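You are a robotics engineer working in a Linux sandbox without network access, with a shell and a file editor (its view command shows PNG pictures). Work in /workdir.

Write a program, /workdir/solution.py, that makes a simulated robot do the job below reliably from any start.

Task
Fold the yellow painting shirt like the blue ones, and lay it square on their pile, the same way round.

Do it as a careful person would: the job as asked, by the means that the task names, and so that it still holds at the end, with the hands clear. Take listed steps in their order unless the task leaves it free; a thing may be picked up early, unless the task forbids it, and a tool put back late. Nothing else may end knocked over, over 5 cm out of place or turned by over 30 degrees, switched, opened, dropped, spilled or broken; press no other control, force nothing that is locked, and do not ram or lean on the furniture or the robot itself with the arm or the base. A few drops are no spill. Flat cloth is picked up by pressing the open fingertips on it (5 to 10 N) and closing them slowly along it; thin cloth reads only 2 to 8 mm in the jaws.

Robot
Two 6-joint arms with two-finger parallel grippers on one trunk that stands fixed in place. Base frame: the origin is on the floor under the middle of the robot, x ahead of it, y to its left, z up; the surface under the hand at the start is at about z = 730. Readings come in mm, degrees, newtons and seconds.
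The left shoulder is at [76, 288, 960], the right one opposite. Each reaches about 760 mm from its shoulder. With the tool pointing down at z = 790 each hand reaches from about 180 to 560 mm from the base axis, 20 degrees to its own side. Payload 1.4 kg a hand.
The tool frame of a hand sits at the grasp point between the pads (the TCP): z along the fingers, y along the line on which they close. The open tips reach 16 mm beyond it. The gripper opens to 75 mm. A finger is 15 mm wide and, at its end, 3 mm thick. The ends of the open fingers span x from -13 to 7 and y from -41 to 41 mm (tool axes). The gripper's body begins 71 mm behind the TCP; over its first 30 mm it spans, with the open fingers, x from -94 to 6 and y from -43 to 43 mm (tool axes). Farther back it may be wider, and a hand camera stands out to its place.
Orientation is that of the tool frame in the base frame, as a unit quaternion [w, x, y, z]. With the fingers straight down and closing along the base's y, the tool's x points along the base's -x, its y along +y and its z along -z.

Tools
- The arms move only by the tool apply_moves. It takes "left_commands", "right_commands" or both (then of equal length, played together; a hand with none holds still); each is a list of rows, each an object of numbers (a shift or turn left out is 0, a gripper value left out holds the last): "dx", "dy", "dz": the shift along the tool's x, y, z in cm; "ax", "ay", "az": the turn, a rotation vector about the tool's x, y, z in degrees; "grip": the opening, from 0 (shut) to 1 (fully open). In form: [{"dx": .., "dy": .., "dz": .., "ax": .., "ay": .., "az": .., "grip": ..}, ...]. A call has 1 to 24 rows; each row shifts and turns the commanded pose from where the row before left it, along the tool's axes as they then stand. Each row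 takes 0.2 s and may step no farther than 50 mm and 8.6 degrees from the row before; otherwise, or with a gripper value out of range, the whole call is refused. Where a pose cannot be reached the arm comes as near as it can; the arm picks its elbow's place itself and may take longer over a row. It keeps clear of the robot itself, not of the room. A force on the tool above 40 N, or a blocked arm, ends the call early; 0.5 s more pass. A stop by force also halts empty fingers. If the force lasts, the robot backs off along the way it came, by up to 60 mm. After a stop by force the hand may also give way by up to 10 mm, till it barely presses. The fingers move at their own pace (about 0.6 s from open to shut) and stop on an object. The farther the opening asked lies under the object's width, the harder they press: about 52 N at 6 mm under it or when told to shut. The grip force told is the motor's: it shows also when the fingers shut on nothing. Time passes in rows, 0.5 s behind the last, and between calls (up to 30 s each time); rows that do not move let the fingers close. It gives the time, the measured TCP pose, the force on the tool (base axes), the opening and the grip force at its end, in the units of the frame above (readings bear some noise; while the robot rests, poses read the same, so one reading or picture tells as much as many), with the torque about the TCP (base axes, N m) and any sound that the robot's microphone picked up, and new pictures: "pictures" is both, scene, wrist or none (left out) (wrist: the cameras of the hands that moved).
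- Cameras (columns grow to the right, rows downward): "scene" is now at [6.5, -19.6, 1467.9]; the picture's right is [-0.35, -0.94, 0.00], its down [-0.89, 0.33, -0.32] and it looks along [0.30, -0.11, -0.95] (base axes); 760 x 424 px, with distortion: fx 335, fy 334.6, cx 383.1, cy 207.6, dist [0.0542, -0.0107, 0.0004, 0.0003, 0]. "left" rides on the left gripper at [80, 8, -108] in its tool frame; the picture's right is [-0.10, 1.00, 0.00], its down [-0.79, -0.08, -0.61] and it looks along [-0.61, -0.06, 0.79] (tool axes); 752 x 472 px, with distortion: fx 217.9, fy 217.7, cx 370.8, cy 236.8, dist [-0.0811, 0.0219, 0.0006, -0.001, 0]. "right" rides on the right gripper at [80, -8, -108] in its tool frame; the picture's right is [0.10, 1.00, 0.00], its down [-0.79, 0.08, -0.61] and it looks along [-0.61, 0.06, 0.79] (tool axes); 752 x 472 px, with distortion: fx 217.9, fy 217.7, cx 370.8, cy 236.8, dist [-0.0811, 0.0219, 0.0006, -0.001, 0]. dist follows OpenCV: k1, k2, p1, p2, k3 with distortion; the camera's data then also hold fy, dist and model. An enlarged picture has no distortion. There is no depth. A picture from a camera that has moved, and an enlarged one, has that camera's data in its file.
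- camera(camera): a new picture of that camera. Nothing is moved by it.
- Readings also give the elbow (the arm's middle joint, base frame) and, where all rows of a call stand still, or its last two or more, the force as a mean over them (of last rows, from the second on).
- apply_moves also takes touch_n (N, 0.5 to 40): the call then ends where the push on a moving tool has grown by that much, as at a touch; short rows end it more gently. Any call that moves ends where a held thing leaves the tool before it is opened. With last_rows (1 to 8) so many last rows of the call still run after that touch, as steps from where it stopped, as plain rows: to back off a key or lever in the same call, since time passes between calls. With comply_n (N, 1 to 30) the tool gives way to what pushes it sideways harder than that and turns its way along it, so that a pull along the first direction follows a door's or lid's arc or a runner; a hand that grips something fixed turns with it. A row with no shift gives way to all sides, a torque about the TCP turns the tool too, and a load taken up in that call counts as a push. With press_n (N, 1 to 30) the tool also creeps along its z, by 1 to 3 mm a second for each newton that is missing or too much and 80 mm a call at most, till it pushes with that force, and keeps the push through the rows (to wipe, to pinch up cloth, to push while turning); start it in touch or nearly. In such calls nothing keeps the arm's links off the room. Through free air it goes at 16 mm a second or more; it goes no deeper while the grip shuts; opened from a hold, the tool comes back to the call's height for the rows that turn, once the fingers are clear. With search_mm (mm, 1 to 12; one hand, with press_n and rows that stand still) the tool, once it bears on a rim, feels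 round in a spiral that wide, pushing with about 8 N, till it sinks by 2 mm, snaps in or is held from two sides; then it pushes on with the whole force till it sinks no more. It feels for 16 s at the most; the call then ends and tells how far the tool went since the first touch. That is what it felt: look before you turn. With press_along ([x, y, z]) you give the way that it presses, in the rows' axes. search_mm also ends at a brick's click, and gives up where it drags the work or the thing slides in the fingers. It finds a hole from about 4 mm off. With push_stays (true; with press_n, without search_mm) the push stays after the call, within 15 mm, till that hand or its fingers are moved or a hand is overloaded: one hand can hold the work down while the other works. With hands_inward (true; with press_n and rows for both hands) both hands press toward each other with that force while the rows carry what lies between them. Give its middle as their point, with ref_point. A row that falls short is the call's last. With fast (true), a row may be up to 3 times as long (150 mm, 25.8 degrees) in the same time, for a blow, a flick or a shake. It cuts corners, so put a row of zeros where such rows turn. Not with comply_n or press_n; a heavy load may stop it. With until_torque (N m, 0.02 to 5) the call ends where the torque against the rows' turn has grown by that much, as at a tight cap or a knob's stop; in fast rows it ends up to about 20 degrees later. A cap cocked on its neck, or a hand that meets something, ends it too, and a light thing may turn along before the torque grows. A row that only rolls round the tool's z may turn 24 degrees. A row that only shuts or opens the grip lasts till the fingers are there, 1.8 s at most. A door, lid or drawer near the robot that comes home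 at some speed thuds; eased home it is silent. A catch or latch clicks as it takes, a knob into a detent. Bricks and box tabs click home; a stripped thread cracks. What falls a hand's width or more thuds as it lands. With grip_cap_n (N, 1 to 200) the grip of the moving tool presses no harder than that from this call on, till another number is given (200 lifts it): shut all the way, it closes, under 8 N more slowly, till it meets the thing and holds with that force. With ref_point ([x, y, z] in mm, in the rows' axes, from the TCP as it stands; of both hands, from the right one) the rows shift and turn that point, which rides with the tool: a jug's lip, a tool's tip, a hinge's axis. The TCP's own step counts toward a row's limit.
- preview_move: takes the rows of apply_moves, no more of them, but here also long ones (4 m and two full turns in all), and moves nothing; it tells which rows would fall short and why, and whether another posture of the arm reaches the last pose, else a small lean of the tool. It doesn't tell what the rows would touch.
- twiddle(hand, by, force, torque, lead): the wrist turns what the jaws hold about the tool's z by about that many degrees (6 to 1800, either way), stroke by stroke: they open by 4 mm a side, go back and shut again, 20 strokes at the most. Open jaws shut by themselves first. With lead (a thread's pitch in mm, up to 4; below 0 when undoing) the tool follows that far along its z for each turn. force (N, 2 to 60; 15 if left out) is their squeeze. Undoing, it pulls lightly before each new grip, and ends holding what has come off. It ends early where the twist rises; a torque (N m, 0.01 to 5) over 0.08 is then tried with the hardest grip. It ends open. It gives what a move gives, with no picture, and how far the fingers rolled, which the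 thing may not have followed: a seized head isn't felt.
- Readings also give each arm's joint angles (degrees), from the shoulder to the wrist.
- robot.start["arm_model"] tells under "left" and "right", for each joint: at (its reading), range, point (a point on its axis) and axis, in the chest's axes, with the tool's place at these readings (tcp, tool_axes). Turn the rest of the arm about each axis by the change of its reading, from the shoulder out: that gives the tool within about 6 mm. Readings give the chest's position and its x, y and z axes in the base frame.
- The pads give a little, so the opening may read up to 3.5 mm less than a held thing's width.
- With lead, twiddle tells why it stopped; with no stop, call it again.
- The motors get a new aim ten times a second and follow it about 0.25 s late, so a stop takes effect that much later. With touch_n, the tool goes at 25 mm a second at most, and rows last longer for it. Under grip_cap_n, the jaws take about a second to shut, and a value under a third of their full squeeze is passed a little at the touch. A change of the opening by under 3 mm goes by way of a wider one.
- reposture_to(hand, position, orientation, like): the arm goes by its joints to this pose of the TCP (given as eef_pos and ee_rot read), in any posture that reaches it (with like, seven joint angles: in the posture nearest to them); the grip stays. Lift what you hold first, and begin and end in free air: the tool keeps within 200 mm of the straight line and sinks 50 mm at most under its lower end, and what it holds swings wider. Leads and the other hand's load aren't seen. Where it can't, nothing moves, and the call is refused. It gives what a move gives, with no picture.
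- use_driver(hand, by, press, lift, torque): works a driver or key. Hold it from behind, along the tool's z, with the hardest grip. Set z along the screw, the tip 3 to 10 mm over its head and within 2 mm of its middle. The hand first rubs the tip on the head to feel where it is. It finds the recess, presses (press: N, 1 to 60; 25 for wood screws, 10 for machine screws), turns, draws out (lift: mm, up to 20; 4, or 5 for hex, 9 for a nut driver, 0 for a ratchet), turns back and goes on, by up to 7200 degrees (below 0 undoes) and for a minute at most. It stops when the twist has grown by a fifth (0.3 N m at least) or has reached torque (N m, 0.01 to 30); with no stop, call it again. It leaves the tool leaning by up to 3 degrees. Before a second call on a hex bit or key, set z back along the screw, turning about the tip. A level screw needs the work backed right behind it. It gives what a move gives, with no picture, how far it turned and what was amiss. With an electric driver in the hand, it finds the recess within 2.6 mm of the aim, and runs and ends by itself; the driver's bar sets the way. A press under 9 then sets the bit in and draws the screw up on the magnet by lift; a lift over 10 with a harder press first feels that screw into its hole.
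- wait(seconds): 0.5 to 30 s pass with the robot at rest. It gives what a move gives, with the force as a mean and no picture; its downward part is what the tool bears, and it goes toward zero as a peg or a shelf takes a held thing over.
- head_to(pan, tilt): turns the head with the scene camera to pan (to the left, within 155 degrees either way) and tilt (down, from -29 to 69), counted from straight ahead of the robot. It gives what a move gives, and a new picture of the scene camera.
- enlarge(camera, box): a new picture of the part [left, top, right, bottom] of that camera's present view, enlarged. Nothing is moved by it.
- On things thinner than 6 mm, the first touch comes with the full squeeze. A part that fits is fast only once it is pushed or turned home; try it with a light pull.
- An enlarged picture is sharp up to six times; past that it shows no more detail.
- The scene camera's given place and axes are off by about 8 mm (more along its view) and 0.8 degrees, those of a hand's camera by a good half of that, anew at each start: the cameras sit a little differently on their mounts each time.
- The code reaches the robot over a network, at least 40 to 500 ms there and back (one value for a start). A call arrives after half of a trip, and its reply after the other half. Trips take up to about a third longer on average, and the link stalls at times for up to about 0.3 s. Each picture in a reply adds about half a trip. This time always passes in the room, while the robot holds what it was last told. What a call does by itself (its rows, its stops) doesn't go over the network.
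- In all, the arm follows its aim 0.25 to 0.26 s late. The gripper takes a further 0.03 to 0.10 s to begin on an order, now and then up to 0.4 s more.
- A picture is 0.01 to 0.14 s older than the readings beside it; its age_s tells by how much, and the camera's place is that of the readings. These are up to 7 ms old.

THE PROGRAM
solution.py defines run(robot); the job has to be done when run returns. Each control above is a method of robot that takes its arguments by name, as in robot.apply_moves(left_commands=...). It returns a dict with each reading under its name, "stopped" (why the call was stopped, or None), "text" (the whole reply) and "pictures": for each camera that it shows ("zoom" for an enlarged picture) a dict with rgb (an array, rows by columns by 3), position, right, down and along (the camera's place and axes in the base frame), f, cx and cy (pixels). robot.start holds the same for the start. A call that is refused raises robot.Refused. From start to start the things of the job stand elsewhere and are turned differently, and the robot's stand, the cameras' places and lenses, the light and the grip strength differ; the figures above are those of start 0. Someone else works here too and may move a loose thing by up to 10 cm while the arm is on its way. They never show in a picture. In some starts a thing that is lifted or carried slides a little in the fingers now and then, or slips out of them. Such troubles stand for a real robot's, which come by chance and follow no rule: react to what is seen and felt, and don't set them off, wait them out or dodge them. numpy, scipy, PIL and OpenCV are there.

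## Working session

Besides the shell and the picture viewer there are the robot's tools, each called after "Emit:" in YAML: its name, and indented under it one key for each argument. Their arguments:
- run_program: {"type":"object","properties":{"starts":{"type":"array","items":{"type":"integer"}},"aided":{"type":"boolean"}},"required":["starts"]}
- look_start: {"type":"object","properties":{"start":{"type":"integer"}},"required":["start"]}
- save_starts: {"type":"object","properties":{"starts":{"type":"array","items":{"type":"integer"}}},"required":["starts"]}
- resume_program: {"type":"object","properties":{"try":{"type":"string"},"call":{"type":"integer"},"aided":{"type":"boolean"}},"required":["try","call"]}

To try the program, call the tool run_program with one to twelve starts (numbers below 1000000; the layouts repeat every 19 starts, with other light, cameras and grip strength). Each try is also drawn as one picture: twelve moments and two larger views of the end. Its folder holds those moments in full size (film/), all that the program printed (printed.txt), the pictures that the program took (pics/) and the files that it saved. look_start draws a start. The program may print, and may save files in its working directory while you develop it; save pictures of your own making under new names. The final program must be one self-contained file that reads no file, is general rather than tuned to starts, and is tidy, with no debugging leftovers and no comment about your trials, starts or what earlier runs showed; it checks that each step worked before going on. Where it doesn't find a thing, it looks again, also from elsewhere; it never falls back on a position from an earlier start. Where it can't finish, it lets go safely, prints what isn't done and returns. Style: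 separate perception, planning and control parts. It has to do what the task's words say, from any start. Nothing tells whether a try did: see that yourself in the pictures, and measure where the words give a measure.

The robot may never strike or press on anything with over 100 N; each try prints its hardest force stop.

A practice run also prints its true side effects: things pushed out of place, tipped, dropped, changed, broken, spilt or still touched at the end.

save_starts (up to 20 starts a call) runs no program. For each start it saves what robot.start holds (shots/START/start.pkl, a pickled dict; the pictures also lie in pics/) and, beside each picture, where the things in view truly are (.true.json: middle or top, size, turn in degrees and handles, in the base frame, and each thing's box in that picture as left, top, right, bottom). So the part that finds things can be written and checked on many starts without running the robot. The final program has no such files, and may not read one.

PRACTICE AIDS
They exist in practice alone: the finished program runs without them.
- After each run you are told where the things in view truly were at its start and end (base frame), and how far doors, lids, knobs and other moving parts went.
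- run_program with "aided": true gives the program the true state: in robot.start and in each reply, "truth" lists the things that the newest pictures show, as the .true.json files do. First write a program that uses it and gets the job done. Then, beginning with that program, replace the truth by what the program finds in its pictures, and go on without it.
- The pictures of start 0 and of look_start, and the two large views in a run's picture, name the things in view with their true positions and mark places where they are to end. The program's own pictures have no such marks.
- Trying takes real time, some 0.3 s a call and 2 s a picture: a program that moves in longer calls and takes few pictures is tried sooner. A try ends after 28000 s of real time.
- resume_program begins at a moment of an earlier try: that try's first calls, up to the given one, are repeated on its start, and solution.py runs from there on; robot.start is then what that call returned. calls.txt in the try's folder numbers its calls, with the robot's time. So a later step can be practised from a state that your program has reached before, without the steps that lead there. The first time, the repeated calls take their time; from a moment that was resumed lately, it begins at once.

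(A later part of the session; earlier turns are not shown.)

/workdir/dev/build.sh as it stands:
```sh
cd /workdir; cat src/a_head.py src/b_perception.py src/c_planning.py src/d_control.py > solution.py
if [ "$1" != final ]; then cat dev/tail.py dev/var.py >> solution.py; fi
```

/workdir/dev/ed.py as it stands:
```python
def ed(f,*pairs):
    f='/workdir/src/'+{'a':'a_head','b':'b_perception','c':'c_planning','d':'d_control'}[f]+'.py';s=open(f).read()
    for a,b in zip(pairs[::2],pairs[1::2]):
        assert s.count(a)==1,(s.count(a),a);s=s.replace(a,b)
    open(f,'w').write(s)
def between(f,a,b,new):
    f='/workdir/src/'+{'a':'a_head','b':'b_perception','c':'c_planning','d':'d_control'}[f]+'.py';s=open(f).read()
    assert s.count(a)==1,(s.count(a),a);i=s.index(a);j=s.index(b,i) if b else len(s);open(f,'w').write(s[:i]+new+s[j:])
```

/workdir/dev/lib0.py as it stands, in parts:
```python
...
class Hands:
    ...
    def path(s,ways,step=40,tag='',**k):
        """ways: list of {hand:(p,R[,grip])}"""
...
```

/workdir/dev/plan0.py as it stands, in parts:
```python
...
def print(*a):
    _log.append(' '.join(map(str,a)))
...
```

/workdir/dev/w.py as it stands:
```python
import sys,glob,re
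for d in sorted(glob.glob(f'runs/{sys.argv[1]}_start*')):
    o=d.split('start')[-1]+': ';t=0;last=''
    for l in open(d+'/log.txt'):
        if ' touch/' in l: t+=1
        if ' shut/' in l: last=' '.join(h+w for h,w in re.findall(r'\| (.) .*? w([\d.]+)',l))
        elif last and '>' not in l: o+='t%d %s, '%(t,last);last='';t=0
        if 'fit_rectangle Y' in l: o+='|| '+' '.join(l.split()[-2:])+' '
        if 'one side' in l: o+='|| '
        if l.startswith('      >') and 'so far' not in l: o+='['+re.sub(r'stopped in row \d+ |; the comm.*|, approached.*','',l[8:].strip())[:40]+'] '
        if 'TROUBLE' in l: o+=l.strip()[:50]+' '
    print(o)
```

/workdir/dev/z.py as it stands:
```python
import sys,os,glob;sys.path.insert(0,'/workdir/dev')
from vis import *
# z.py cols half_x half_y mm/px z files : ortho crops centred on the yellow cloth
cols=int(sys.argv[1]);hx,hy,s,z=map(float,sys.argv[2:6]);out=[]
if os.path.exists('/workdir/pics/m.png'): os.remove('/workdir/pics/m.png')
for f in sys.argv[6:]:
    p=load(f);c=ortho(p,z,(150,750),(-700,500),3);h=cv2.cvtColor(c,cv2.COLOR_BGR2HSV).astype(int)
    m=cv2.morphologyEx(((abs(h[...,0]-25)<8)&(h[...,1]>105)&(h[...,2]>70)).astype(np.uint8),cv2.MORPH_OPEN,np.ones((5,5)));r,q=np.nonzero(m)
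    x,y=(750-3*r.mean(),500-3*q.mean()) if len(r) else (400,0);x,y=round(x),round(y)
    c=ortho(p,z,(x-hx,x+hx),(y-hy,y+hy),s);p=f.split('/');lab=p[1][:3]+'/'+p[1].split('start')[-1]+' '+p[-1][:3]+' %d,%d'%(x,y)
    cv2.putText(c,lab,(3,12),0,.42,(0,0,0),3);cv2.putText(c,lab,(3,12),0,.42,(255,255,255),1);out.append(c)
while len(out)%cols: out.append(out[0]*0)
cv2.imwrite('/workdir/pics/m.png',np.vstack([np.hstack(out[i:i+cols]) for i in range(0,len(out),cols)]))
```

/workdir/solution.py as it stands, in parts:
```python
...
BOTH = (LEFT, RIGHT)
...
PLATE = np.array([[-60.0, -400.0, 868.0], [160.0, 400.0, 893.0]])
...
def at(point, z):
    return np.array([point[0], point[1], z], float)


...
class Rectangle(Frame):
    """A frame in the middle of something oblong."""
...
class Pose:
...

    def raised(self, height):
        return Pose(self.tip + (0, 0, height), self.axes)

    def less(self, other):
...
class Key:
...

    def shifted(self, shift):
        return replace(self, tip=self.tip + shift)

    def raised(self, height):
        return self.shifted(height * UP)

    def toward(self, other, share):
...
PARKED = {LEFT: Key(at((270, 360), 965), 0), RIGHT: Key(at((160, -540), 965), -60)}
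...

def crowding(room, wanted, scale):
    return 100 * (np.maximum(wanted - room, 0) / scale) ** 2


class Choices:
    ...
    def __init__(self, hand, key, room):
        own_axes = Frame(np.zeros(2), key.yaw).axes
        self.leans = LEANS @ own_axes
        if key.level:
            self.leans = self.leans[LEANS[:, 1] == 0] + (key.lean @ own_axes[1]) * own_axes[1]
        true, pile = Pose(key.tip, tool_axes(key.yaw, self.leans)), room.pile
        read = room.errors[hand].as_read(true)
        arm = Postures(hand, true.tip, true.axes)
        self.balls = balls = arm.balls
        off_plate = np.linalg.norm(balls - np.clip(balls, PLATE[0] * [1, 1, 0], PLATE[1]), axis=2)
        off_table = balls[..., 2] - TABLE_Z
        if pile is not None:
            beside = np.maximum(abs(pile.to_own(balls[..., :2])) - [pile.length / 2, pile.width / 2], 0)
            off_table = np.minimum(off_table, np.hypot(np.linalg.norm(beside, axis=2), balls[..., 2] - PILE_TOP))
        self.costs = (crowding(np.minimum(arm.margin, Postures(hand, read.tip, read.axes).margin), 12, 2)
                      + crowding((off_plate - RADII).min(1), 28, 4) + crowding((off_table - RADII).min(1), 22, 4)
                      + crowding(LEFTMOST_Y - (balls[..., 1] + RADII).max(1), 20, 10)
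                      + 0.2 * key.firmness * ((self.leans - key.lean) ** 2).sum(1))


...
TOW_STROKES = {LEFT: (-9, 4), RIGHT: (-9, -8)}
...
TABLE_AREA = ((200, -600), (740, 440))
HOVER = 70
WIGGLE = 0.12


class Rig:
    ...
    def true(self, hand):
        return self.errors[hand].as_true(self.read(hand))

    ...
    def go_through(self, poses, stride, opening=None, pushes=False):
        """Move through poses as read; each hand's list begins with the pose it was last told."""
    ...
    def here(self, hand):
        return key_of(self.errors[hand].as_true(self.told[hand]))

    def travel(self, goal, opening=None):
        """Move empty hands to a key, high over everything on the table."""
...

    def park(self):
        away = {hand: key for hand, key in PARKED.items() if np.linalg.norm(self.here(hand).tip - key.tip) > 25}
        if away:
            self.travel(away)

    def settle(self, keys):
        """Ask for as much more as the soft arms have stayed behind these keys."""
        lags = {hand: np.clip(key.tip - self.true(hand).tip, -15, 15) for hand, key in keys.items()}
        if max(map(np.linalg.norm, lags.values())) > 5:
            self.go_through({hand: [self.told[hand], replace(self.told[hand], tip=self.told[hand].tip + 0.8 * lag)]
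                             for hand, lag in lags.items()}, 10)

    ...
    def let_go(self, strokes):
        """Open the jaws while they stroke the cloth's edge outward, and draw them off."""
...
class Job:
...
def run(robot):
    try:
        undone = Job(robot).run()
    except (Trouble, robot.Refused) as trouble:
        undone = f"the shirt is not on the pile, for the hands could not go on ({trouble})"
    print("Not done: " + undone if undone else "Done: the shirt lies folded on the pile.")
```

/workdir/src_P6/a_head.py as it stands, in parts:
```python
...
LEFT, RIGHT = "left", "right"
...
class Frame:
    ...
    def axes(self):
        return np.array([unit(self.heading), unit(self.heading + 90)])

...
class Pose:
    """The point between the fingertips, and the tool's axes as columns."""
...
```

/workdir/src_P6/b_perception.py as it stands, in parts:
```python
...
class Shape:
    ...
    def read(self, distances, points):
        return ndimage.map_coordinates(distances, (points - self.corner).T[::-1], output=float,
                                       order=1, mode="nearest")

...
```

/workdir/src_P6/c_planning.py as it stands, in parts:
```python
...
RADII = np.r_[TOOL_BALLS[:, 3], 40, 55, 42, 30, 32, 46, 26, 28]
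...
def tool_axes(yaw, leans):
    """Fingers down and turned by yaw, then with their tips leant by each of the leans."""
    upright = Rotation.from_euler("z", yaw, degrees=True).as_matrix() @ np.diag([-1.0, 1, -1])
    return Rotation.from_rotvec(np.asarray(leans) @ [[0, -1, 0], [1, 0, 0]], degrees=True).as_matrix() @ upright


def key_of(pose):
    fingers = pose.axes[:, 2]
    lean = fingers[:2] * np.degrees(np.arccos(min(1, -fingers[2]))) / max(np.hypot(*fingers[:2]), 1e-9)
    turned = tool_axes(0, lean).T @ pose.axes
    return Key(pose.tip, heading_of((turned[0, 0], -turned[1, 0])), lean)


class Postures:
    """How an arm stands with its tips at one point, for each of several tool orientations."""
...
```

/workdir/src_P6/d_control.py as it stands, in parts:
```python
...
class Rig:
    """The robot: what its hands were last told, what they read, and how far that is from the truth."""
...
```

```bash
cd /workdir && grep -B1 "out of reach" runs/02[5-9]*/log.txt runs/03*/log.txt | cut -c1-260; cat dev/dryall.sh; cat dev/dryflow.py | head -120
```

```text
runs/028_start158/log.txt-80 158s carry/square_up | l [ 218. -404.  823.] F[-5. 15.  3.] w6.5 | r [ 216. -523.  798.] F[2. 1. 1.] w4.5
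runs/028_start158/log.txt:      > right hand out of reach, approached as far as the arm can: row 5 (row 5: the arm would meet the robot's body; short by 3.0 mm and 1.0 degrees)
--
runs/032_start405/log.txt-93 186s let_go/stack | l [ 216. -362.  842.] F[ 0.  1. -2.] w27.8 | r [ 179. -536.  839.] F[ 1. -1. -3.] w28.3
runs/032_start405/log.txt:      > right hand out of reach, approached as far as the arm can: row 3 (row 3: the arm would meet the robot's body; short by 5.0 mm and 0.0 degrees)
runs/032_start405/log.txt:TROUBLE a place was out of reach
runs/032_start405/log.txt-94 190s travel/park | l [ 216. -353.  874.] F[  3. -10.  -2.] w27.8 | r [ 180. -538.  844.] F[-1.  0. -0.] w28.3
runs/032_start405/log.txt:      > right hand out of reach, approached as far as the arm can: row 1 (row 1: the arm would meet the robot's body; short by 38.0 mm and 1.0 degrees)
cd /workdir; export OMP_NUM_THREADS=1
python3 dev/dry2.py ${1:-0 1 2 3 4 5 6 7 8 9} > /tmp/a.txt 2>&1 & python3 dev/dry2.py ${2:-10 11 12 13 14 15 16 17 18} > /tmp/b.txt 2>&1; wait; cat /tmp/a.txt /tmp/b.txt | awk '{k=$1" "$2" "$3} k!=p{print} {p=k}'
rig.sight=lambda *a:True
plan=FirstFold(shirt,rig.room)
out.append('A%d %s'%(plan.cost,[int(round(k.yaw-shirt.heading)) for k in plan.grips.values()]))
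def take(g): rig.travel({h:k.raised(HOVER) for h,k in g.items()},40);rig.shut(rig.touch(g,40),40,7)
def leans(): out[0]+=' '+''.join(str(key_of(rig.told[h]).lean.round().astype(int)) for h in BOTH)
def show(n,c): out[0]+=' | %s %s'%(n,''.join('(%d %d %s)'%(k.tip[0],k.yaw,k.lean.round().astype(int)) for k in c.grips.values()))
import os;H=os.environ.get('H','1234')
f.tag='park';rig.park()
if '1' in H:
    f.tag='look';rig.travel({hand: Key(at((350, shirt.origin[1] / 2 + y), 880), 0) for hand, y in zip(BOTH, (110, -110))})
    f.tag='take1';take(plan.grips)
    f.tag='lift';rig.carry(plan.lift(),34);f.tag='out';rig.carry(plan.lay(),26);leans()
    f.tag='letgo1';rig.let_go(plan.strokes);f.tag='park1';rig.park()
half=Frame(FIRST_FOLD_PLACE.to_base((-212,-93)),FIRST_FOLD_PLACE.heading)
for n,c in ((2,SecondFold(half,half.to_base(HALF_FOLDED_CUT*.98),rig.room)),(3,CrossFold(Rectangle(half.to_base((212,0)),half.heading,424,182),Shape(24,(732,),[half.to_base([(0,90),(410,90),(440,56),(440,-56),(410,-90),(0,-90)])]),rig.room))):
    if str(n) in H: show('',c);f.tag='take%d'%n;take(c.grips);f.tag='lay%d'%n;rig.carry(c.lay() if n==2 else c.draw(),26);leans();rig.carry([c.drawn_to_width(rig.true(LEFT).tip,None)] if n==2 else c.lay(None),26);leans();f.tag='letgo%d'%n;rig.let_go(c.strokes);f.tag='park%d'%n;rig.park()
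if '4' in H:
    c=Tow(Rectangle(np.array([508.,25]),88,205,182),rig.room);show('T',c)
    f.tag='take4';take(c.grips);f.tag='tow';rig.carry(c.toward(pile),22);leans();f.tag='last';rig.carry([c.hands(c.goal(pile),END_HEIGHT)],8);leans()
    f.tag='letgo4';rig.let_go(c.strokes);f.tag='park4';rig.park()
```

```bash
cd /workdir && cat src/a_head.py src/b_perception.py src/c_planning.py src/d_control.py > solution.py && cat >> solution.py <<'E'

def run(robot):
    np.set_printoptions(precision=1,suppress=True,linewidth=200)
    rig=Rig(robot);p=rig.read(RIGHT);print(key_of(p),robot.start['right_joint angles'],robot.start['right_elbow'])
    print(np.c_[Postures(RIGHT,p.tip,p.axes).balls[0],RADII])
    k=key_of(p)
    def prev(shift,dl=(0,0),dy=0):
        q=Pose(p.tip+shift,tool_axes(k.yaw+dy,k.lean+dl))
        s=p.axes.T@(q.tcp-p.tcp)/10;t=Rotation.from_matrix(p.axes.T@q.axes).as_rotvec(degrees=True)
        r=robot.preview_move(right_commands=[dict(zip(("dx","dy","dz","ax","ay","az"),map(float,np.r_[s,t])))])
        print(shift,dl,dy,r['text'][:170].replace('\n',' '))
    for s in ((0,0,60),(0,0,150),(-60,0,0),(0,60,0),(60,0,0),(0,-60,0),(-30,-30,100),(30,0,100),(0,-30,100),(-20,20,100),(0,0,-60)): prev(np.array(s,float))
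    for dl in ((20,0),(-20,0),(0,20),(0,-20)): prev(np.array((0,0,60.)),dl)
    for dy in (-30,30): prev(np.array((-20,15,100.)),(0,0),dy)
E
```

```text
(no output)
```

Emit:
resume_program:
  try: "032_start405"
  call: 92

```text
start 405: the program ran to its end; ended at 187 s after 17 calls; force stops 0; side effects: class shirt is still touched; picture: runs/033_start405/film.png
truly, at the start (base frame, mm): yellow painting shirt middle [428.0, -54.0, 732.0], its own corners (two of the hem, then the upper outer ends) [[220.0, 141.0, 732.0], [177.0, -189.0, 732.0], [509.0, -319.0, 733.0], [574.0, 181.0, 733.0]], the middle of its top edge [629.0, -80.0, 732.0], 100% lying open; folded painting shirt middle [308.0, -483.0, 761.0], turned -89.0 degrees; folded painting shirt middle [306.0, -480.0, 740.0], turned -91.0 degrees
truly, at the end (base frame, mm): yellow painting shirt middle [290.0, -475.0, 785.0], its own corners (two of the hem, then the upper outer ends) [[357.0, -433.0, 782.0], [370.0, -471.0, 780.0], [335.0, -422.0, 794.0], [253.0, -445.0, 780.0]], the middle of its top edge [413.0, -472.0, 773.0], 27% lying open; folded painting shirt middle [306.0, -480.0, 740.0], turned -91.0 degrees; folded painting shirt middle [308.0, -483.0, 761.0], turned -89.0 degrees
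Key(tip=array([ 216.2, -558.2,  789.1]), yaw=-49.75569014979991, lean=array([ 47.4, -23. ]), firmness=1.0, level=False) [-79.9, 12.0, 0.0, 157.7, -27.3, 49.9, -16.0] [73.1, -373.9, 1217.9]
[[ 163.5 -508.1  866.4   20. ]
 [ 128.8 -548.2  848.4   20. ]
 [ 184.1 -546.9  913.    20. ]
 [ 149.3 -587.   895.    20. ]
 [ 128.5 -534.   904.3   28. ]
 [  99.1 -519.7  929.2   30. ]
 [ 110.2 -489.6  840.8   12. ]
 [  92.1 -457.4  804.2   27. ]
 [  68.3 -346.7 1089.1   40. ]
 [  73.1 -373.8 1218.2   55. ]
 [  77.6 -399.1 1160.7   42. ]
 [  82.1 -424.4 1103.1   30. ]
 [  86.6 -449.8 1045.5   32. ]
 [  91.  -475.1  987.9   46. ]
 [ 107.2 -566.4  966.    26. ]
 [ 104.7 -552.  1001.4   28. ]]
[ 0.  0. 60.] (0, 0) 0 every row is in reach
[  0.   0. 150.] (0, 0) 0 every row is in reach
[-60.   0.   0.] (0, 0) 0 every row is in reach
[ 0. 60.  0.] (0, 0) 0 right hand would fall short: row 1 (row 1: the arm would meet the robot's body; short by 47.0 mm and 0.0 degrees; no clear posture reaches the last pose from here; it doe
[60.  0.  0.] (0, 0) 0 every row is in reach
[  0. -60.   0.] (0, 0) 0 every row is in reach
[-30. -30. 100.] (0, 0) 0 every row is in reach
[ 30.   0. 100.] (0, 0) 0 every row is in reach
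[  0. -30. 100.] (0, 0) 0 every row is in reach
[-20.  20. 100.] (0, 0) 0 every row is in reach
[  0.   0. -60.] (0, 0) 0 every row is in reach
[ 0.  0. 60.] (20, 0) 0 every row is in reach
[ 0.  0. 60.] (-20, 0) 0 every row is in reach
[ 0.  0. 60.] (0, 20) 0 every row is in reach
[ 0.  0. 60.] (0, -20) 0 right hand would fall short: row 1 (row 1: the arm would meet the robot's body; short by 13.0 mm and 4.0 degrees; no clear posture reaches the last pose from here; it doe
[-20.  15. 100.] (0, 0) -30 right hand would fall short: row 1 (row 1: the arm would meet the robot's body; short by 77.0 mm and 22.0 degrees; another posture of the arm reaches the last pose)
[-20.  15. 100.] (0, 0) 30 every row is in reach
```

```bash
cd /workdir && sh dev/build.sh final; cat dev/fin.py; cat dev/t9.py; cat dev/all.sh; for r in 027 028 032; do python3 dev/fin.py $r; done
```

```text
import pickle,json,glob,numpy as np,sys,re
np.set_printoptions(precision=0,suppress=True,linewidth=200)
for d in sorted(glob.glob('runs/%s_*'%sys.argv[1])):
    T={t[0]:t for t in pickle.load(open(d+'/truth.pkl','rb'))};S={m[2]:int(m[1]) for m in re.finditer(r'SURVEY (\d+) (.*)',open(d+'/log.txt').read())}
    o=d.split('start')[-1]+' tops '+' '.join('%d'%(T[n][1]['top_z']-(772 if 'pile' in k else 730)) for k,n in S.items() if n in T and k!='open')
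    if 'folded' in S:
        t=T[S['folded']][1];o+=' p-neck %d'%(t['neck'][1]-np.mean(t['own_corners'][:2],0)[1])
    if 'on the pile' in S:
        _,t,p=T[S['on the pile']];p=[q[2] for q in T.values() if q[2]][0];c=np.array(p[0][0])
        o+=' corners '+' '.join(str((np.array(k[:2])-c).astype(int)) for k in t['corners'])+' neck %s hem %d mid %s'%((t['neck'][:2]-c).astype(int),np.mean(t['own_corners'][:2],0)[0]-c[0],(t['centre'][:2]-c).astype(int))
        o+=' sleeve %s'%(np.array(t['own_corners'][3][:2])-c).astype(int)
    print(o)
import re,sys,glob,pickle,numpy as np,subprocess
R=[]
for r in sys.argv[1:]:
    for l in subprocess.run(['python3','dev/w.py',r],capture_output=True,text=True).stdout.split('\n'):
        if not l.strip(): continue
        s=l.split(':')[0];P=l.replace('t2 ','').split('||');k=[i for i,p in enumerate(P) if re.search(r' 4\d\dx',p)][-1]
        L=re.findall(r'l([\d.]+)',P[k]);Rr=re.findall(r'r([\d.]+)',P[k]);pk=re.search(r'h(\S+) (\d+)x(\d+)',P[k+1])
        d=f'runs/{r}_start{s}';T={t[0]:t[1] for t in pickle.load(open(d+'/truth.pkl','rb'))};S={}
        for m in re.finditer(r'SURVEY (\d+) (.*)',open(d+'/log.txt').read()): S.setdefault(m[2],int(m[1]))
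        top='%d %d'%(T[S['folded']]['top_z']-730,T[S['on the pile']]['top_z']-772) if T else ''
        R.append((float(L[-1]),'%s L%s R%s h%s %sx%s top %s'%(s,'/'.join(L),Rr[-1],pk[1][:2],pk[2],pk[3],top)))
R=[r[1].ljust(48) for r in sorted(R)];n=(len(R)+2)//3
for i in range(n): print(*R[i::n])
cd /workdir; date; python3 dev/w.py $1 | sed 's/t2 //g' | cut -c1-200; python3 dev/z.py 4 125 250 1.15 735 $(python3 dev/st.py $1 s); cp pics/m.png pics/m2.png; python3 dev/z.py 6 135 145 1 750 $(python3 dev/st.py $1 p); cp pics/m.png pics/m1.png;  python3 dev/z.py 6 150 135 0.85 780 $(python3 dev/st.py $1 e)
124 tops 24 36 57 44 p-neck 42 corners [  91 -102] [108  41] [-98  92] [-107  -83] neck [104 -11] hem 58 mid [-20  -2] sleeve [-66  44]
125 tops 24 32 54 46 p-neck 69 corners [-114  -82] [108 -96] [84 78] [-105   77] neck [115 -17] hem 54 mid [-15  -7] sleeve [-77  64]
126 tops 23 31 37 42 p-neck 42 corners [ 92 -99] [84 96] [-92  97] [-105  -75] neck [106  -6] hem 70 mid [-11   5] sleeve [-27  29]
127 tops 21 43 42 41 p-neck 24 corners [-107  -92] [ 76 -92] [ 60 100] [-107   88] neck [90  9] hem 64 mid [-22   0] sleeve [-51  33]
128 tops 23 29 43 33 p-neck 29 corners [-103  -86] [ 91 -85] [80 98] [-107   89] neck [98 -2] hem 67 mid [-15   2] sleeve [7 1]
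129 tops 31 34 35 35 p-neck 55 corners [ 89 -93] [101  80] [-94  94] [-110  -83] neck [106 -14] hem 57 mid [-15  -1] sleeve [ 16 -32]
130 tops 24 32 34 35 p-neck 42 corners [-109  -83] [  89 -101] [86 97] [-94  92] neck [99 -5] hem 75 mid [-11  -3] sleeve [ 15 -12]
131 tops 31 45 43 35 p-neck 54 corners [-113  -89] [  90 -109] [99 67] [-103   89] neck [103 -13] hem 59 mid [-19  -7] sleeve [-40  54]
134 tops 23 47 38 37 p-neck 36 corners [-109  -78] [ 94 -83] [81 87] [-113   85] neck [98 -3] hem 61 mid [-22   4] sleeve [-41  41]
138 tops 23 33 59 47 p-neck 82 corners [118 -82] [112  68] [-90 122] [-106 -102] neck [112  17] hem 51 mid [-15  -4] sleeve [-79 102]
140 tops 26 53 44 38 p-neck 32 corners [  82 -102] [84 89] [-106   92] [-114  -88] neck [ 97 -15] hem 60 mid [-19  -5] sleeve [-38  66]
150 tops 24 38 43 33 p-neck -8 corners [ -95 -108] [  90 -102] [61 98] [-103   73] neck [ 82 -20] hem 74 mid [-18 -10] sleeve [ 4 13]
152 tops 22 29 36 32 p-neck 43 corners [-108  -83] [ 86 -92] [89 98] [-107   91] neck [105   1] hem 68 mid [-13   5] sleeve [  0 -15]
153 tops 33 32 39 34 p-neck 53 corners [-102  -73] [100 -79] [93 97] [-91  92] neck [108   3] hem 65 mid [-8  6] sleeve [ 31 -30]
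154 tops 25 32 39 35 p-neck 59 corners [ 97 -87] [90 87] [-101   86] [-100  -82] neck [106  -5] hem 49 mid [-14   4] sleeve [34 13]
155 tops 22 30 32 36 p-neck 41 corners [-111  -75] [ 89 -86] [96 94] [-104   96] neck [101   4] hem 64 mid [-13   5] sleeve [ 16 -13]
156 tops 21 26 37 35 p-neck 41 corners [-102  -79] [105 -82] [ 90 106] [-102   94] neck [112   8] hem 59 mid [-9  7] sleeve [ 31 -14]
157 tops 24 40 35 33 p-neck 59 corners [-98 -90] [ 99 -64] [94 95] [-106   79] neck [106  22] hem 49 mid [-17   6] sleeve [-24  42]
158 tops 25 30 41 34 p-neck 48 corners [-106  -80] [101 -79] [ 88 102] [-107   93] neck [105   2] hem 58 mid [-15   9] sleeve [ 24 -12]
159 tops 23 27 36 35 p-neck 26 corners [-106  -79] [ 90 -81] [87 92] [-100   80] neck [90 21] hem 75 mid [-14   2] sleeve [ -8 -33]
160 tops 25 29 34 33 p-neck 62 corners [-115  -66] [ 97 -83] [95 86] [-107   88] neck [105  -3] hem 50 mid [-16   4] sleeve [ 30 -36]
161 tops 23 33 48 37 p-neck -13 corners [-101  -86] [ 86 -77] [83 91] [-98  75] neck [97  6] hem 70 mid [-14   0] sleeve [-4 39]
162 tops 22 40 36 32 p-neck 39 corners [-111  -86] [ 88 -94] [86 83] [-106   83] neck [97 -4] hem 60 mid [-18  -1] sleeve [-38  41]
169 tops 25 32 41 34 p-neck 45 corners [-109  -83] [ 92 -75] [ 89 102] [-110   83] neck [99 22] hem 56 mid [-15   3] sleeve [14 -6]
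400 tops 19 26 33 33 p-neck 53 corners [-107  -81] [ 95 -87] [89 93] [-100   77] neck [103  -4] hem 57 mid [-15   3] sleeve [30 25]
401 tops 22 41 46 37 p-neck 49 corners [-105  -85] [101 -93] [99 70] [-109   81] neck [109 -15] hem 56 mid [-14  -1] sleeve [-6  1]
402 tops 20 34 36 36 p-neck 58 corners [-107  -78] [104 -88] [105  86] [-94  89] neck [112  -2] hem 58 mid [-9  3] sleeve [23 72]
403 tops 22 30 36 35 p-neck 44 corners [-104  -79] [ 98 -82] [94 95] [-100   91] neck [105   4] hem 72 mid [-10   4] sleeve [12  0]
404 tops 26 26 46 34 p-neck 12 corners [-91 -94] [108 -91] [106  78] [-102   89] neck [117 -15] hem 56 mid [-9  0] sleeve [30  8]
405 tops 24 36 57 p-neck 52
406 tops 24 35 46 45 p-neck 61 corners [-113  -83] [101 -74] [84 92] [-105   79] neck [100  24] hem 44 mid [-22   4] sleeve [-36  89]
407 tops 21 35 40 33 p-neck 56 corners [-108  -81] [100 -78] [ 87 103] [-106   87] neck [108   6] hem 50 mid [-15   5] sleeve [15 10]
408 tops 23 32 37 39 p-neck 60 corners [-110  -91] [107 -64] [ 77 102] [-109   76] neck [98 22] hem 39 mid [-23   6] sleeve [-4 83]
409 tops 23 39 38 38 p-neck 70 corners [-113  -85] [107 -85] [90 95] [-111   83] neck [113  -1] hem 43 mid [-18   5] sleeve [-19  15]
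412 tops 21 32 36 35 p-neck 51 corners [-114  -86] [ 94 -86] [84 97] [-111   82] neck [100   7] hem 52 mid [-16   1] sleeve [27 40]
413 tops 23 39 39 36 p-neck 48 corners [-107  -86] [ 88 -83] [83 89] [-108   84] neck [98 -1] hem 51 mid [-22   3] sleeve [-5 14]
```

```bash
cd /workdir && sh dev/all.sh 028; cat dev/judge.py; cat dev/z.py; cat dev/st.py
```

```text
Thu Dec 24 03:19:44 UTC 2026
152: l3.8 r3.6, || || l4.6 r3.8, || h-98.7 423x176 l1.9 r3.4, l3.6, || h81.0 219x189 l6.7 r5.3, || h-0.4 212x194 
153: l3.6 r3.2, || || l3.2 r3.6, || h-97.9 423x175 l3.2 r3.6, || h88.4 222x175 l8.3 r6.5, || h-0.7 209x185 
154: l4.0 r3.4, || || l3.7 r3.1, || h-100.3 426x169 l1.9 r3.7, l4.3, || h83.4 223x173 l6.8 r3.7, || h4.4 210x183 
155: l4.2 r3.4, || || l3.8 r3.8, || h-97.2 424x174 l1.9 r3.0, l3.8, || h85.1 220x185 l6.8 r6.1, || h1.1 211x189 
156: l4.3 r3.4, || || l4.1 r3.6, || h-98.3 424x176 l0.0 r4.3, l2.2, || h90.6 217x177 l7.4 r6.2, || h3.2 215x187 
157: l3.3 r3.3, || || l3.7 r3.3, || h-98.7 422x169 l3.7 r4.1, || h87.1 230x180 l8.1 r7.8, || h5.3 215x189 
158: l4.2 r3.0, || || l3.5 r3.5, || h-98.5 421x176 l3.0 r3.5, || h90.7 212x182 l7.0 r4.8, [right hand out of reach] || h2.5 213x189 
159: l4.0 r3.5, || || l3.2 r3.6, || h-98.6 427x171 l3.1 r2.9, || h77.2 207x173 l7.5 r7.5, || h3.4 200x174 
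160: l3.2 r3.6, || || l4.3 r4.0, || h-98.8 425x176 l1.8 r3.6, l4.0, || h80.5 225x179 l7.9 r5.8, || h-1.2 217x183 
161: l3.7 r3.3, || || l4.1 r3.9, || h-99.7 421x169 l2.5 r4.0, || h94.8 195x183 l6.8 r8.0, || h3.8 206x179 
162: l3.8 r2.9, || || l4.3 r3.8, || h-100.0 426x180 l3.6 r3.1, || h78.4 218x185 l7.4 r6.0, || h0.1 209x187 
169: l3.9 r3.1, || || l3.1 r3.4, || h-98.8 422x175 l2.8 r4.8, || h86.5 219x189 l7.0 r4.5, || h1.6 213x190 
# judge.py RUN : measure the end state of clean runs from their pictures
from hv import *
np.set_printoptions(precision=0,suppress=True,linewidth=200)
def view(f): j=json.load(open(f[:-4]+'.json'));j['rgb']=cv2.imread(f)[...,::-1];return M.View(j)
out=[]
for d in dirs(sys.argv[1]):
    Z=sorted(glob.glob(d+'/pics/*zoom.png'));o=view(Z[2]);sc=M.recognise_shirt(o,NOB,FAR).scale;cam=view(sorted(glob.glob(d+'/pics/*scene.png'))[1])
    sh=cam.axes[2]*(cam.position[2]-732)*(1/sc-1)/cam.axes[2,2]
    b,e=view(Z[1]),view(Z[-1]);b.position+=sh;e.position+=sh
    P=M.fit_rectangle(M.find_cloth(b,M.BLUE_HUE,M.PILE_HEIGHTS),0);P.width+=10;s=M.recognise_shirt(e,NOB,P)
    if s is None or s.stage!=M.STACKED: print(d[-4:],'NOT STACKED');continue
    k=s.frame;rim=s.shape.outline;r=k.to_own(rim);c=abs(P.to_own(k.surroundings(0)))-(P.length/2,P.width/2);col=(r[:,0]>k.length/2)
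    print(d[-4:],'pile %dx%d shirt %dx%d full %s turn %+.0f worst corner %d out %d collar %d'%(P.length,P.width,k.length,k.width,np.ptp(r,axis=0),k.heading-P.heading,abs(c).max(),k.beyond(rim[~col]).max(),k.beyond(rim[col]).max()))
    im=ortho(e,M.Frame(P.origin,P.heading-90),785,(-135,135),(-150,150),.85)
    q=np.array([((135+v*P.width/2)/.85,(150+u*P.length/2)/.85) for u,v in((1,1),(1,-1),(-1,-1),(-1,1))],np.int32);cv2.polylines(im,[q],True,(255,0,255),1)
    cv2.putText(im,d.split('start')[-1],(3,14),0,.5,(0,0,0),3);cv2.putText(im,d.split('start')[-1],(3,14),0,.5,(255,255,255),1);out.append(im)
sheet(out,6)
import sys,os,glob;sys.path.insert(0,'/workdir/dev')
from vis import *
# z.py cols half_x half_y mm/px z files : ortho crops centred on the yellow cloth
cols=int(sys.argv[1]);hx,hy,s,z=map(float,sys.argv[2:6]);out=[]
if os.path.exists('/workdir/pics/m.png'): os.remove('/workdir/pics/m.png')
for f in sys.argv[6:]:
    p=load(f);c=ortho(p,z,(150,750),(-700,500),3);h=cv2.cvtColor(c,cv2.COLOR_BGR2HSV).astype(int)
    m=cv2.morphologyEx(((abs(h[...,0]-25)<8)&(h[...,1]>105)&(h[...,2]>70)).astype(np.uint8),cv2.MORPH_OPEN,np.ones((5,5)));r,q=np.nonzero(m)
    x,y=(750-3*r.mean(),500-3*q.mean()) if len(r) else (400,0);x,y=round(x),round(y)
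    c=ortho(p,z,(x-hx,x+hx),(y-hy,y+hy),s);p=f.split('/');lab=p[1][:3]+'/'+p[1].split('start')[-1]+' '+p[-1][:3]+' %d,%d'%(x,y)
    cv2.putText(c,lab,(3,12),0,.42,(0,0,0),3);cv2.putText(c,lab,(3,12),0,.42,(255,255,255),1);out.append(c)
while len(out)%cols: out.append(out[0]*0)
cv2.imwrite('/workdir/pics/m.png',np.vstack([np.hstack(out[i:i+cols]) for i in range(0,len(out),cols)]))
# st.py RUN stage(s) [starts] : the survey pictures at which the shirt was recognised at that stage
import sys,glob,re,os
run,stages=sys.argv[1],sys.argv[2];N={'o':'open','h':'folded on one side','s':'a strip','p':"folded",'e':'on the pile'}
for c in stages:
  for d in ([f'runs/{run}_start{s}' for s in sys.argv[3:]] or sorted(glob.glob(f'runs/{run}_start*'))):
    Z=sorted(glob.glob(d+'/pics/*zoom.png'));calls=[l for l in open(d+'/calls.txt')];en=[int(l.split()[0].rstrip(':.')) for l in calls if 'enlarge' in l];hit=None
    for l in open(d+'/log.txt'):
        m=re.match(r'SURVEY (\d+) (.*)',l)
        if m and m[2]==N[c]: hit=int(m[1])
    if hit in en: print(Z[en.index(hit)])
    elif c=='e': print(Z[-1])
```

View /workdir/pics/m2.png

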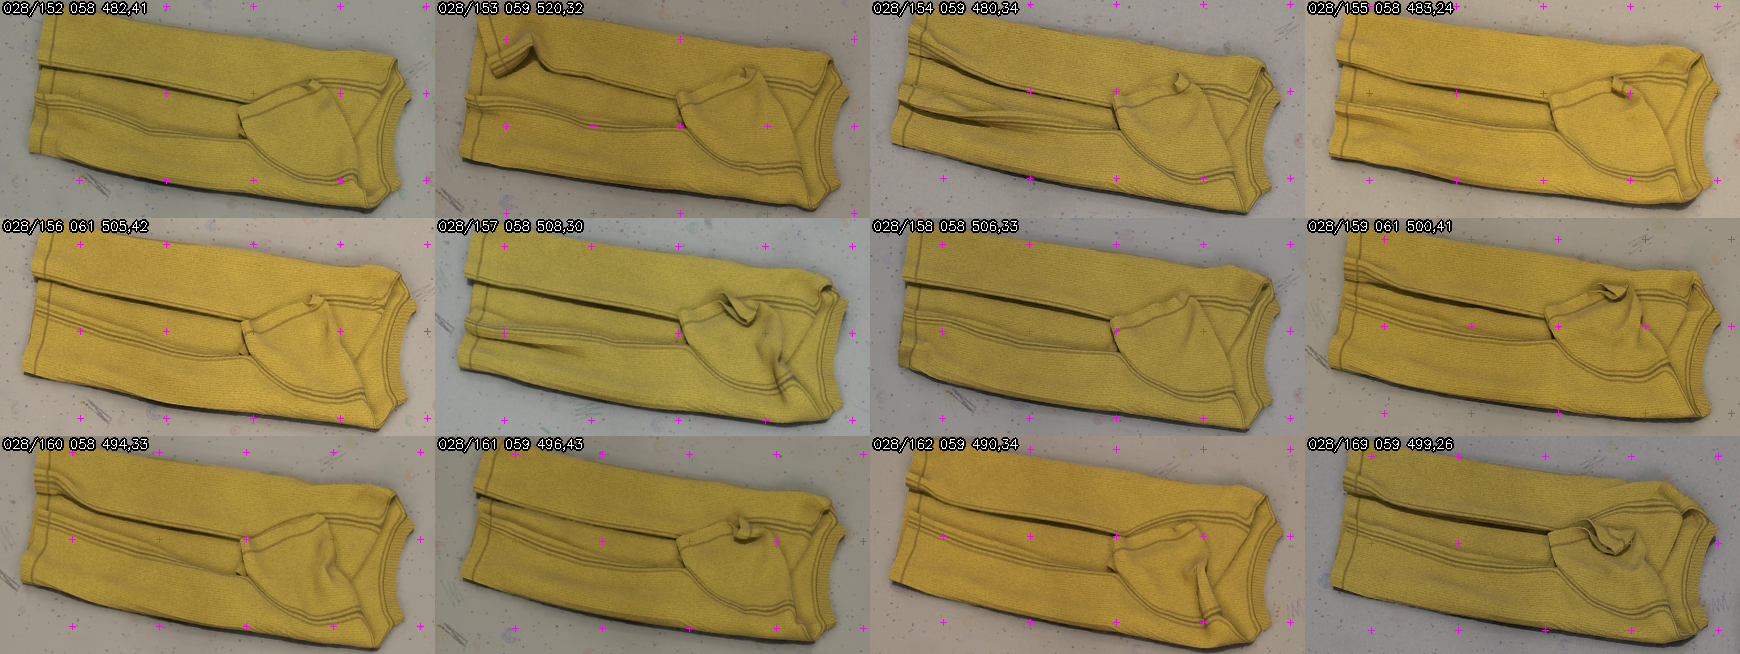

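```bash
cd /workdir && cp -r src src_P7_before && cat > /tmp/e.py <<'E'
import sys;sys.path.insert(0,'/workdir/dev')
from ed import *
ed('c','''        arm = Postures(hand, true.tip, true.axes)
        self.balls = balls = arm.balls
        off_plate = np.linalg.norm(balls - np.clip(balls, PLATE[0] * [1, 1, 0], PLATE[1]), axis=2)
''','''        arm, arm_as_read = Postures(hand, true.tip, true.axes), Postures(hand, read.tip, read.axes)
        self.balls = balls = arm.balls
        off_trunk = np.minimum(trunk_distance(balls), trunk_distance(arm_as_read.balls))
''','''np.minimum(arm.margin, Postures(hand, read.tip, read.axes).margin)''','''np.minimum(arm.margin, arm_as_read.margin)''',
'''crowding((off_plate - RADII)''','''crowding((off_trunk - RADII)''',
'''def crowding(room, wanted, scale):''','''def trunk_distance(points):
    """How far points are from the plate and from all that is under it."""
    return np.linalg.norm(points - np.clip(points, PLATE[0] * [1, 1, 0], PLATE[1]), axis=-1)


def crowding(room, wanted, scale):''')
ed('d','''    def park(self):
        away = {hand: key for hand, key in PARKED.items() if np.linalg.norm(self.here(hand).tip - key.tip) > 25}
        if away:
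            self.travel(away)
''','''    def park(self):
        """Take the hands out of the view; if they are hindered, by way of a place farther from the trunk."""
        away = {hand: key for hand, key in PARKED.items() if np.linalg.norm(self.here(hand).tip - key.tip) > 25}
        if not away:
            return
        try:
            self.travel(away)
        except Trouble:
            self.go_through({hand: [self.told[hand], self.told[hand].shifted(OFF_TRUNK)] for hand in away}, 20)
            self.travel(away)
''','''[self.told[hand], replace(self.told[hand], tip=self.told[hand].tip + 0.8 * lag)]
                             for hand, lag in lags.items()}, 10)''','''[self.told[hand], self.told[hand].shifted(0.8 * lag)]
                             for hand, lag in lags.items()}, 10)''',
'''HOVER = 70
''','''HOVER = 70
OFF_TRUNK = (70, 0, 30)
''')
ed('a','''    def raised(self, height):
        return Pose(self.tip + (0, 0, height), self.axes)
''','''    def shifted(self, shift):
        return Pose(self.tip + shift, self.axes)

    def raised(self, height):
        return self.shifted((0, 0, height))
''')
ed('d','''undone = f"the shirt is not on the pile, for the hands could not go on ({trouble})"''','''undone = f"the hands could not go on before the shirt was seen on the pile ({trouble})"''')
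E
python3 /tmp/e.py && sh dev/build.sh && cat >> solution.py <<'E'

def _run(robot):
    job=Job(robot);r=job.rig
    S=[[6.7, 8.8, -6.5], [[[-0.33, 0.1, 0.32, 1.64, 1.51, 1.62, 18.16, 0.48, -0.06], [2.1, 1.1, 2.0]], [[-0.82, -0.18, -0.16, -3.75, 0.82, 0.56, -9.99, -1.65, 1.46], [2.2, 5.3, -4.3]]]]
    r.scene_shift=np.array(S[0])
    for h,v in zip(BOTH,S[1]): e=r.errors[h];e.causes,e.camera=map(np.array,v);e.known=True
    r.room.pile=Rectangle(np.array([301.5,-482.5]),-0.4,214,178)
    try: r.let_go({hand: at(TOW_STROKES[hand] @ r.room.pile.axes, 0) for hand in BOTH})
    except Trouble as t: print('trouble',t)
    print(job.run());print('\n'.join(_LOG))
E
```

```text
(no output)
```

Emit:
resume_program:
  try: "032_start405"
  call: 91

```text
start 405: the program ran to its end; ended at 197 s after 8 calls; force stops 0; side effects: none; picture: runs/034_start405/film.png
truly, at the start (base frame, mm): yellow painting shirt middle [428.0, -54.0, 732.0], its own corners (two of the hem, then the upper outer ends) [[220.0, 141.0, 732.0], [177.0, -189.0, 732.0], [509.0, -319.0, 733.0], [574.0, 181.0, 733.0]], the middle of its top edge [629.0, -80.0, 732.0], 100% lying open; folded painting shirt middle [308.0, -483.0, 761.0], turned -89.0 degrees; folded painting shirt middle [306.0, -480.0, 740.0], turned -91.0 degrees
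truly, at the end (base frame, mm): yellow painting shirt middle [290.0, -475.0, 785.0], its own corners (two of the hem, then the upper outer ends) [[357.0, -433.0, 782.0], [370.0, -471.0, 780.0], [335.0, -422.0, 794.0], [252.0, -443.0, 780.0]], the middle of its top edge [413.0, -472.0, 773.0], 28% lying open; folded painting shirt middle [308.0, -483.0, 761.0], turned -89.0 degrees; folded painting shirt middle [306.0, -480.0, 740.0], turned -91.0 degrees
None
HELD 2
3 185s let_go/_run | l [ 216. -397.  813.] F[ 3. -8. -2.] w27.8 | r [ 204. -552.  798.] F[2. 1. 1.] w28.3
4 187s let_go/_run | l [ 224. -358.  879.] F[ 0. -0. -2.] w27.8 | r [ 171. -532.  886.] F[-1. -5. -1.] w28.3
5 195s travel/park | l [260. 354. 995.] F[-4. -3. -4.] w27.8 | r [ 163. -526.  981.] F[ 3. -3.  2.] w28.3
     fit_rectangle Y [ 304.4 -478.4] h8.1 214x193
     recognise_shirt ('on the pile', 39813)
_STATE= [[6.7, 8.8, -6.5], [[[-0.33, 0.1, 0.32, 1.64, 1.51, 1.62, 18.16, 0.48, -0.06], [2.1, 1.1, 2.0]], [[-0.82, -0.18, -0.16, -3.75, 0.82, 0.56, -9.99, -1.65, 1.46], [2.2, 5.3, -4.3]]]]
SURVEY 8 on the pile
```

```bash
cd /workdir && sed -i 's/^    try: r.let_go.*$/    try: pass/' solution.py && tail -5 solution.py
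```

```text
    for h,v in zip(BOTH,S[1]): e=r.errors[h];e.causes,e.camera=map(np.array,v);e.known=True
    r.room.pile=Rectangle(np.array([301.5,-482.5]),-0.4,214,178)
    try: pass
    except Trouble as t: print('trouble',t)
    print(job.run());print('\n'.join(_LOG))
```

Emit:
resume_program:
  try: "032_start405"
  call: 94

```text
start 405: the program ran to its end; ended at 200 s after 4 calls; force stops 0; side effects: none; picture: runs/035_start405/film.png
truly, at the start (base frame, mm): yellow painting shirt middle [428.0, -54.0, 732.0], its own corners (two of the hem, then the upper outer ends) [[220.0, 141.0, 732.0], [177.0, -189.0, 732.0], [509.0, -319.0, 733.0], [574.0, 181.0, 733.0]], the middle of its top edge [629.0, -80.0, 732.0], 100% lying open; folded painting shirt middle [308.0, -483.0, 761.0], turned -89.0 degrees; folded painting shirt middle [306.0, -480.0, 740.0], turned -91.0 degrees
truly, at the end (base frame, mm): yellow painting shirt middle [290.0, -475.0, 785.0], its own corners (two of the hem, then the upper outer ends) [[357.0, -433.0, 782.0], [370.0, -471.0, 780.0], [335.0, -422.0, 794.0], [252.0, -444.0, 780.0]], the middle of its top edge [413.0, -472.0, 773.0], 28% lying open; folded painting shirt middle [308.0, -483.0, 761.0], turned -89.0 degrees; folded painting shirt middle [306.0, -480.0, 740.0], turned -91.0 degrees
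None
1 199s travel/park | l [252. 362. 985.] F[-1. -2. -1.] w27.8 | r [ 164. -522.  984.] F[ 3. -4.  1.] w28.3
     fit_rectangle Y [ 304.4 -478.5] h8.4 213x192
     recognise_shirt ('on the pile', 39749)
_STATE= [[6.7, 8.8, -6.5], [[[-0.33, 0.1, 0.32, 1.64, 1.51, 1.62, 18.16, 0.48, -0.06], [2.1, 1.1, 2.0]], [[-0.82, -0.18, -0.16, -3.75, 0.82, 0.56, -9.99, -1.65, 1.46], [2.2, 5.3, -4.3]]]]
SURVEY 4 on the pile
```

```bash
cd /workdir && sh dev/build.sh final; sed -i 's/HALF_FOLDED_CUT/CUTS[HALF_FOLDED]/' dev/dryflow.py; time H=14 timeout 560 sh dev/dryall.sh | cut -c1-200
```

```text
== 0 t61 cpu24 A718 [32, 0] [14 -6][5 0] | T (436 -22 [ 33 -13])(574 46 [17 17]) [ -1 -73][ 38 -13] [ -8 -70][ 38 -13]
== 1 t60 cpu29 A816 [24, 16] [14 -7][5 0] | T (436 -22 [ 33 -13])(574 46 [17 17]) [ -2 -64][11 11] [-13 -60][ 8 14]
== 2 t60 cpu31 A281 [8, 8] [13 -5][5 0] | T (436 -22 [ 33 -13])(574 46 [17 17]) [ 12 -74][ 38 -13] [ 10 -68][ 38 -13]
   !! last ikl 3 [ 282. -420.  810.][ 10. -68.]
   !! letgo4 ikl 4 [ 280. -419.  810.][  9. -69.]
== 3 t60 cpu30 A641 [16, 16] [13 -8][5 0] | T (436 -22 [ 33 -13])(574 46 [17 17]) [ 12 -74][ 38 -13] [ 10 -68][ 38 -13]
   !! last ikl 3 [ 282. -420.  810.][ 10. -68.]
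   !! letgo4 ikl 4 [ 280. -419.  810.][  9. -69.]
== 4 t61 cpu27 A422 [16, 0] [13 -8][5 0] | T (436 -22 [ 33 -13])(574 46 [17 17]) [ -1 -73][ 38 -13] [ -8 -70][ 38 -13]
== 5 t61 cpu32 A3508 [32, 24] [14 -6][5 1] | T (436 -22 [ 33 -13])(574 46 [17 17]) [  8 -63][ 38 -13] [  8 -63][ 30 -16]
   !! take1 tabr 8 [646.  27. 733.][39. 22.]
== 6 t60 cpu32 A587 [24, 16] [14 -7][5 0] | T (436 -22 [ 33 -13])(574 46 [17 17]) [ -1 -73][ 38 -13] [ -8 -70][ 38 -13]
== 7 t60 cpu32 A608 [16, 8] [13 -8][5 0] | T (436 -22 [ 33 -13])(574 46 [17 17]) [  7 -63][ 13 -11] [  7 -63][ 4 -9]
== 8 t60 cpu28 A615 [16, 16] [13 -8][5 0] | T (436 -22 [ 33 -13])(574 46 [17 17]) [  7 -63][ 13 -11] [  7 -63][ 4 -9]
== 9 t60 cpu29 A747 [16, 24] [13 -8][5 1] | T (436 -22 [ 33 -13])(574 46 [17 17]) [ -2 -64][11 11] [-13 -60][ 8 14]
== 10 t60 cpu25 A560 [0, 16] [13 -2][5 0] | T (436 -22 [ 33 -13])(574 46 [17 17]) [  8 -63][ 13 -11] [  7 -63][ 4 -9]
== 11 t60 cpu28 A391 [8, 0] [13 -5][5 0] | T (436 -22 [ 33 -13])(574 46 [17 17]) [  7 -63][ 13 -11] [  7 -63][ 4 -9]
== 12 t61 cpu32 A601 [32, 0] [14 -6][5 0] | T (436 -22 [ 33 -13])(574 46 [17 17]) [ 12 -74][ 38 -13] [ 10 -68][ 38 -13]
   !! last ikl 3 [ 282. -420.  810.][ 10. -68.]
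   !! letgo4 ikl 4 [ 280. -419.  810.][  9. -69.]
== 13 t60 cpu30 A1014 [16, 24] [13 -8][5 1] | T (436 -22 [ 33 -13])(574 46 [17 17]) [ -1 -64][ 1 -1] [-13 -60][-5  5]
== 14 t60 cpu28 A1331 [32, 16] [14 -6][5 0] | T (436 -22 [ 33 -13])(574 46 [17 17]) [  7 -63][ 13 -11] [  7 -63][ 4 -9]
== 15 t61 cpu31 A614 [0, -16] [13 -2][5 0] | T (436 -22 [ 33 -13])(574 46 [17 17]) [  7 -63][35  1] [  7 -63][35  1]
   !! take1 arms 18 [577. -67. 808.][ 35. -11.]
== 16 t60 cpu32 A475 [0, 16] [13 -2][5 0] | T (436 -22 [ 33 -13])(574 46 [17 17]) [  8 -63][ 38 -13] [  8 -63][ 30 -16]
== 17 t59 cpu32 A1452 [16, 32] [13 -8][5 1] | T (436 -22 [ 33 -13])(574 46 [17 17]) [  8 -63][ 13 -11] [  7 -63][ 4 -9]
== 18 t61 cpu28 A390 [8, 8] [13 -5][5 0] | T (436 -22 [ 33 -13])(574 46 [17 17]) [  7 -63][35  1] [  7 -63][35  1]
   !! take1 arms 18 [642. -75. 809.][41.  3.]
real	4m56.421s
user	8m36.884s
sys	0m7.507s
```

```bash
cd /workdir && sh dev/build.sh final && awk 'length>120' solution.py; python3 -m pyflakes solution.py 2>&1 | head; python3 -c "import ast;ast.parse(open('solution.py').read())"; diff dev/final_031.py solution.py; cp solution.py dev/final_036.py
```

```text
python3.13: No module named pyflakes
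107a108,110
>     def shifted(self, shift):
>         return Pose(self.tip + shift, self.axes)
> 
109c112
<         return Pose(self.tip + (0, 0, height), self.axes)
---
>         return self.shifted((0, 0, height))
633a637,641
> def trunk_distance(points):
>     """How far points are from the plate and from all that is under it."""
>     return np.linalg.norm(points - np.clip(points, PLATE[0] * [1, 1, 0], PLATE[1]), axis=-1)
> 
> 
648c656
<         arm = Postures(hand, true.tip, true.axes)
---
>         arm, arm_as_read = Postures(hand, true.tip, true.axes), Postures(hand, read.tip, read.axes)
650c658
<         off_plate = np.linalg.norm(balls - np.clip(balls, PLATE[0] * [1, 1, 0], PLATE[1]), axis=2)
---
>         off_trunk = np.minimum(trunk_distance(balls), trunk_distance(arm_as_read.balls))
655,656c663,664
<         self.costs = (crowding(np.minimum(arm.margin, Postures(hand, read.tip, read.axes).margin), 12, 2)
<                       + crowding((off_plate - RADII).min(1), 28, 4) + crowding((off_table - RADII).min(1), 22, 4)
---
>         self.costs = (crowding(np.minimum(arm.margin, arm_as_read.margin), 12, 2)
>                       + crowding((off_trunk - RADII).min(1), 28, 4) + crowding((off_table - RADII).min(1), 22, 4)
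951a960
> OFF_TRUNK = (70, 0, 30)
1076a1086
>         """Take the hands out of the view; if they are hindered, by way of a place farther from the trunk."""
1078c1088,1093
<         if away:
---
>         if not away:
>             return
>         try:
>             self.travel(away)
>         except Trouble:
>             self.go_through({hand: [self.told[hand], self.told[hand].shifted(OFF_TRUNK)] for hand in away}, 20)
1085c1100
<             self.go_through({hand: [self.told[hand], replace(self.told[hand], tip=self.told[hand].tip + 0.8 * lag)]
---
>             self.go_through({hand: [self.told[hand], self.told[hand].shifted(0.8 * lag)]
1313c1328
<         undone = f"the shirt is not on the pile, for the hands could not go on ({trouble})"
---
>         undone = f"the hands could not go on before the shirt was seen on the pile ({trouble})"
```

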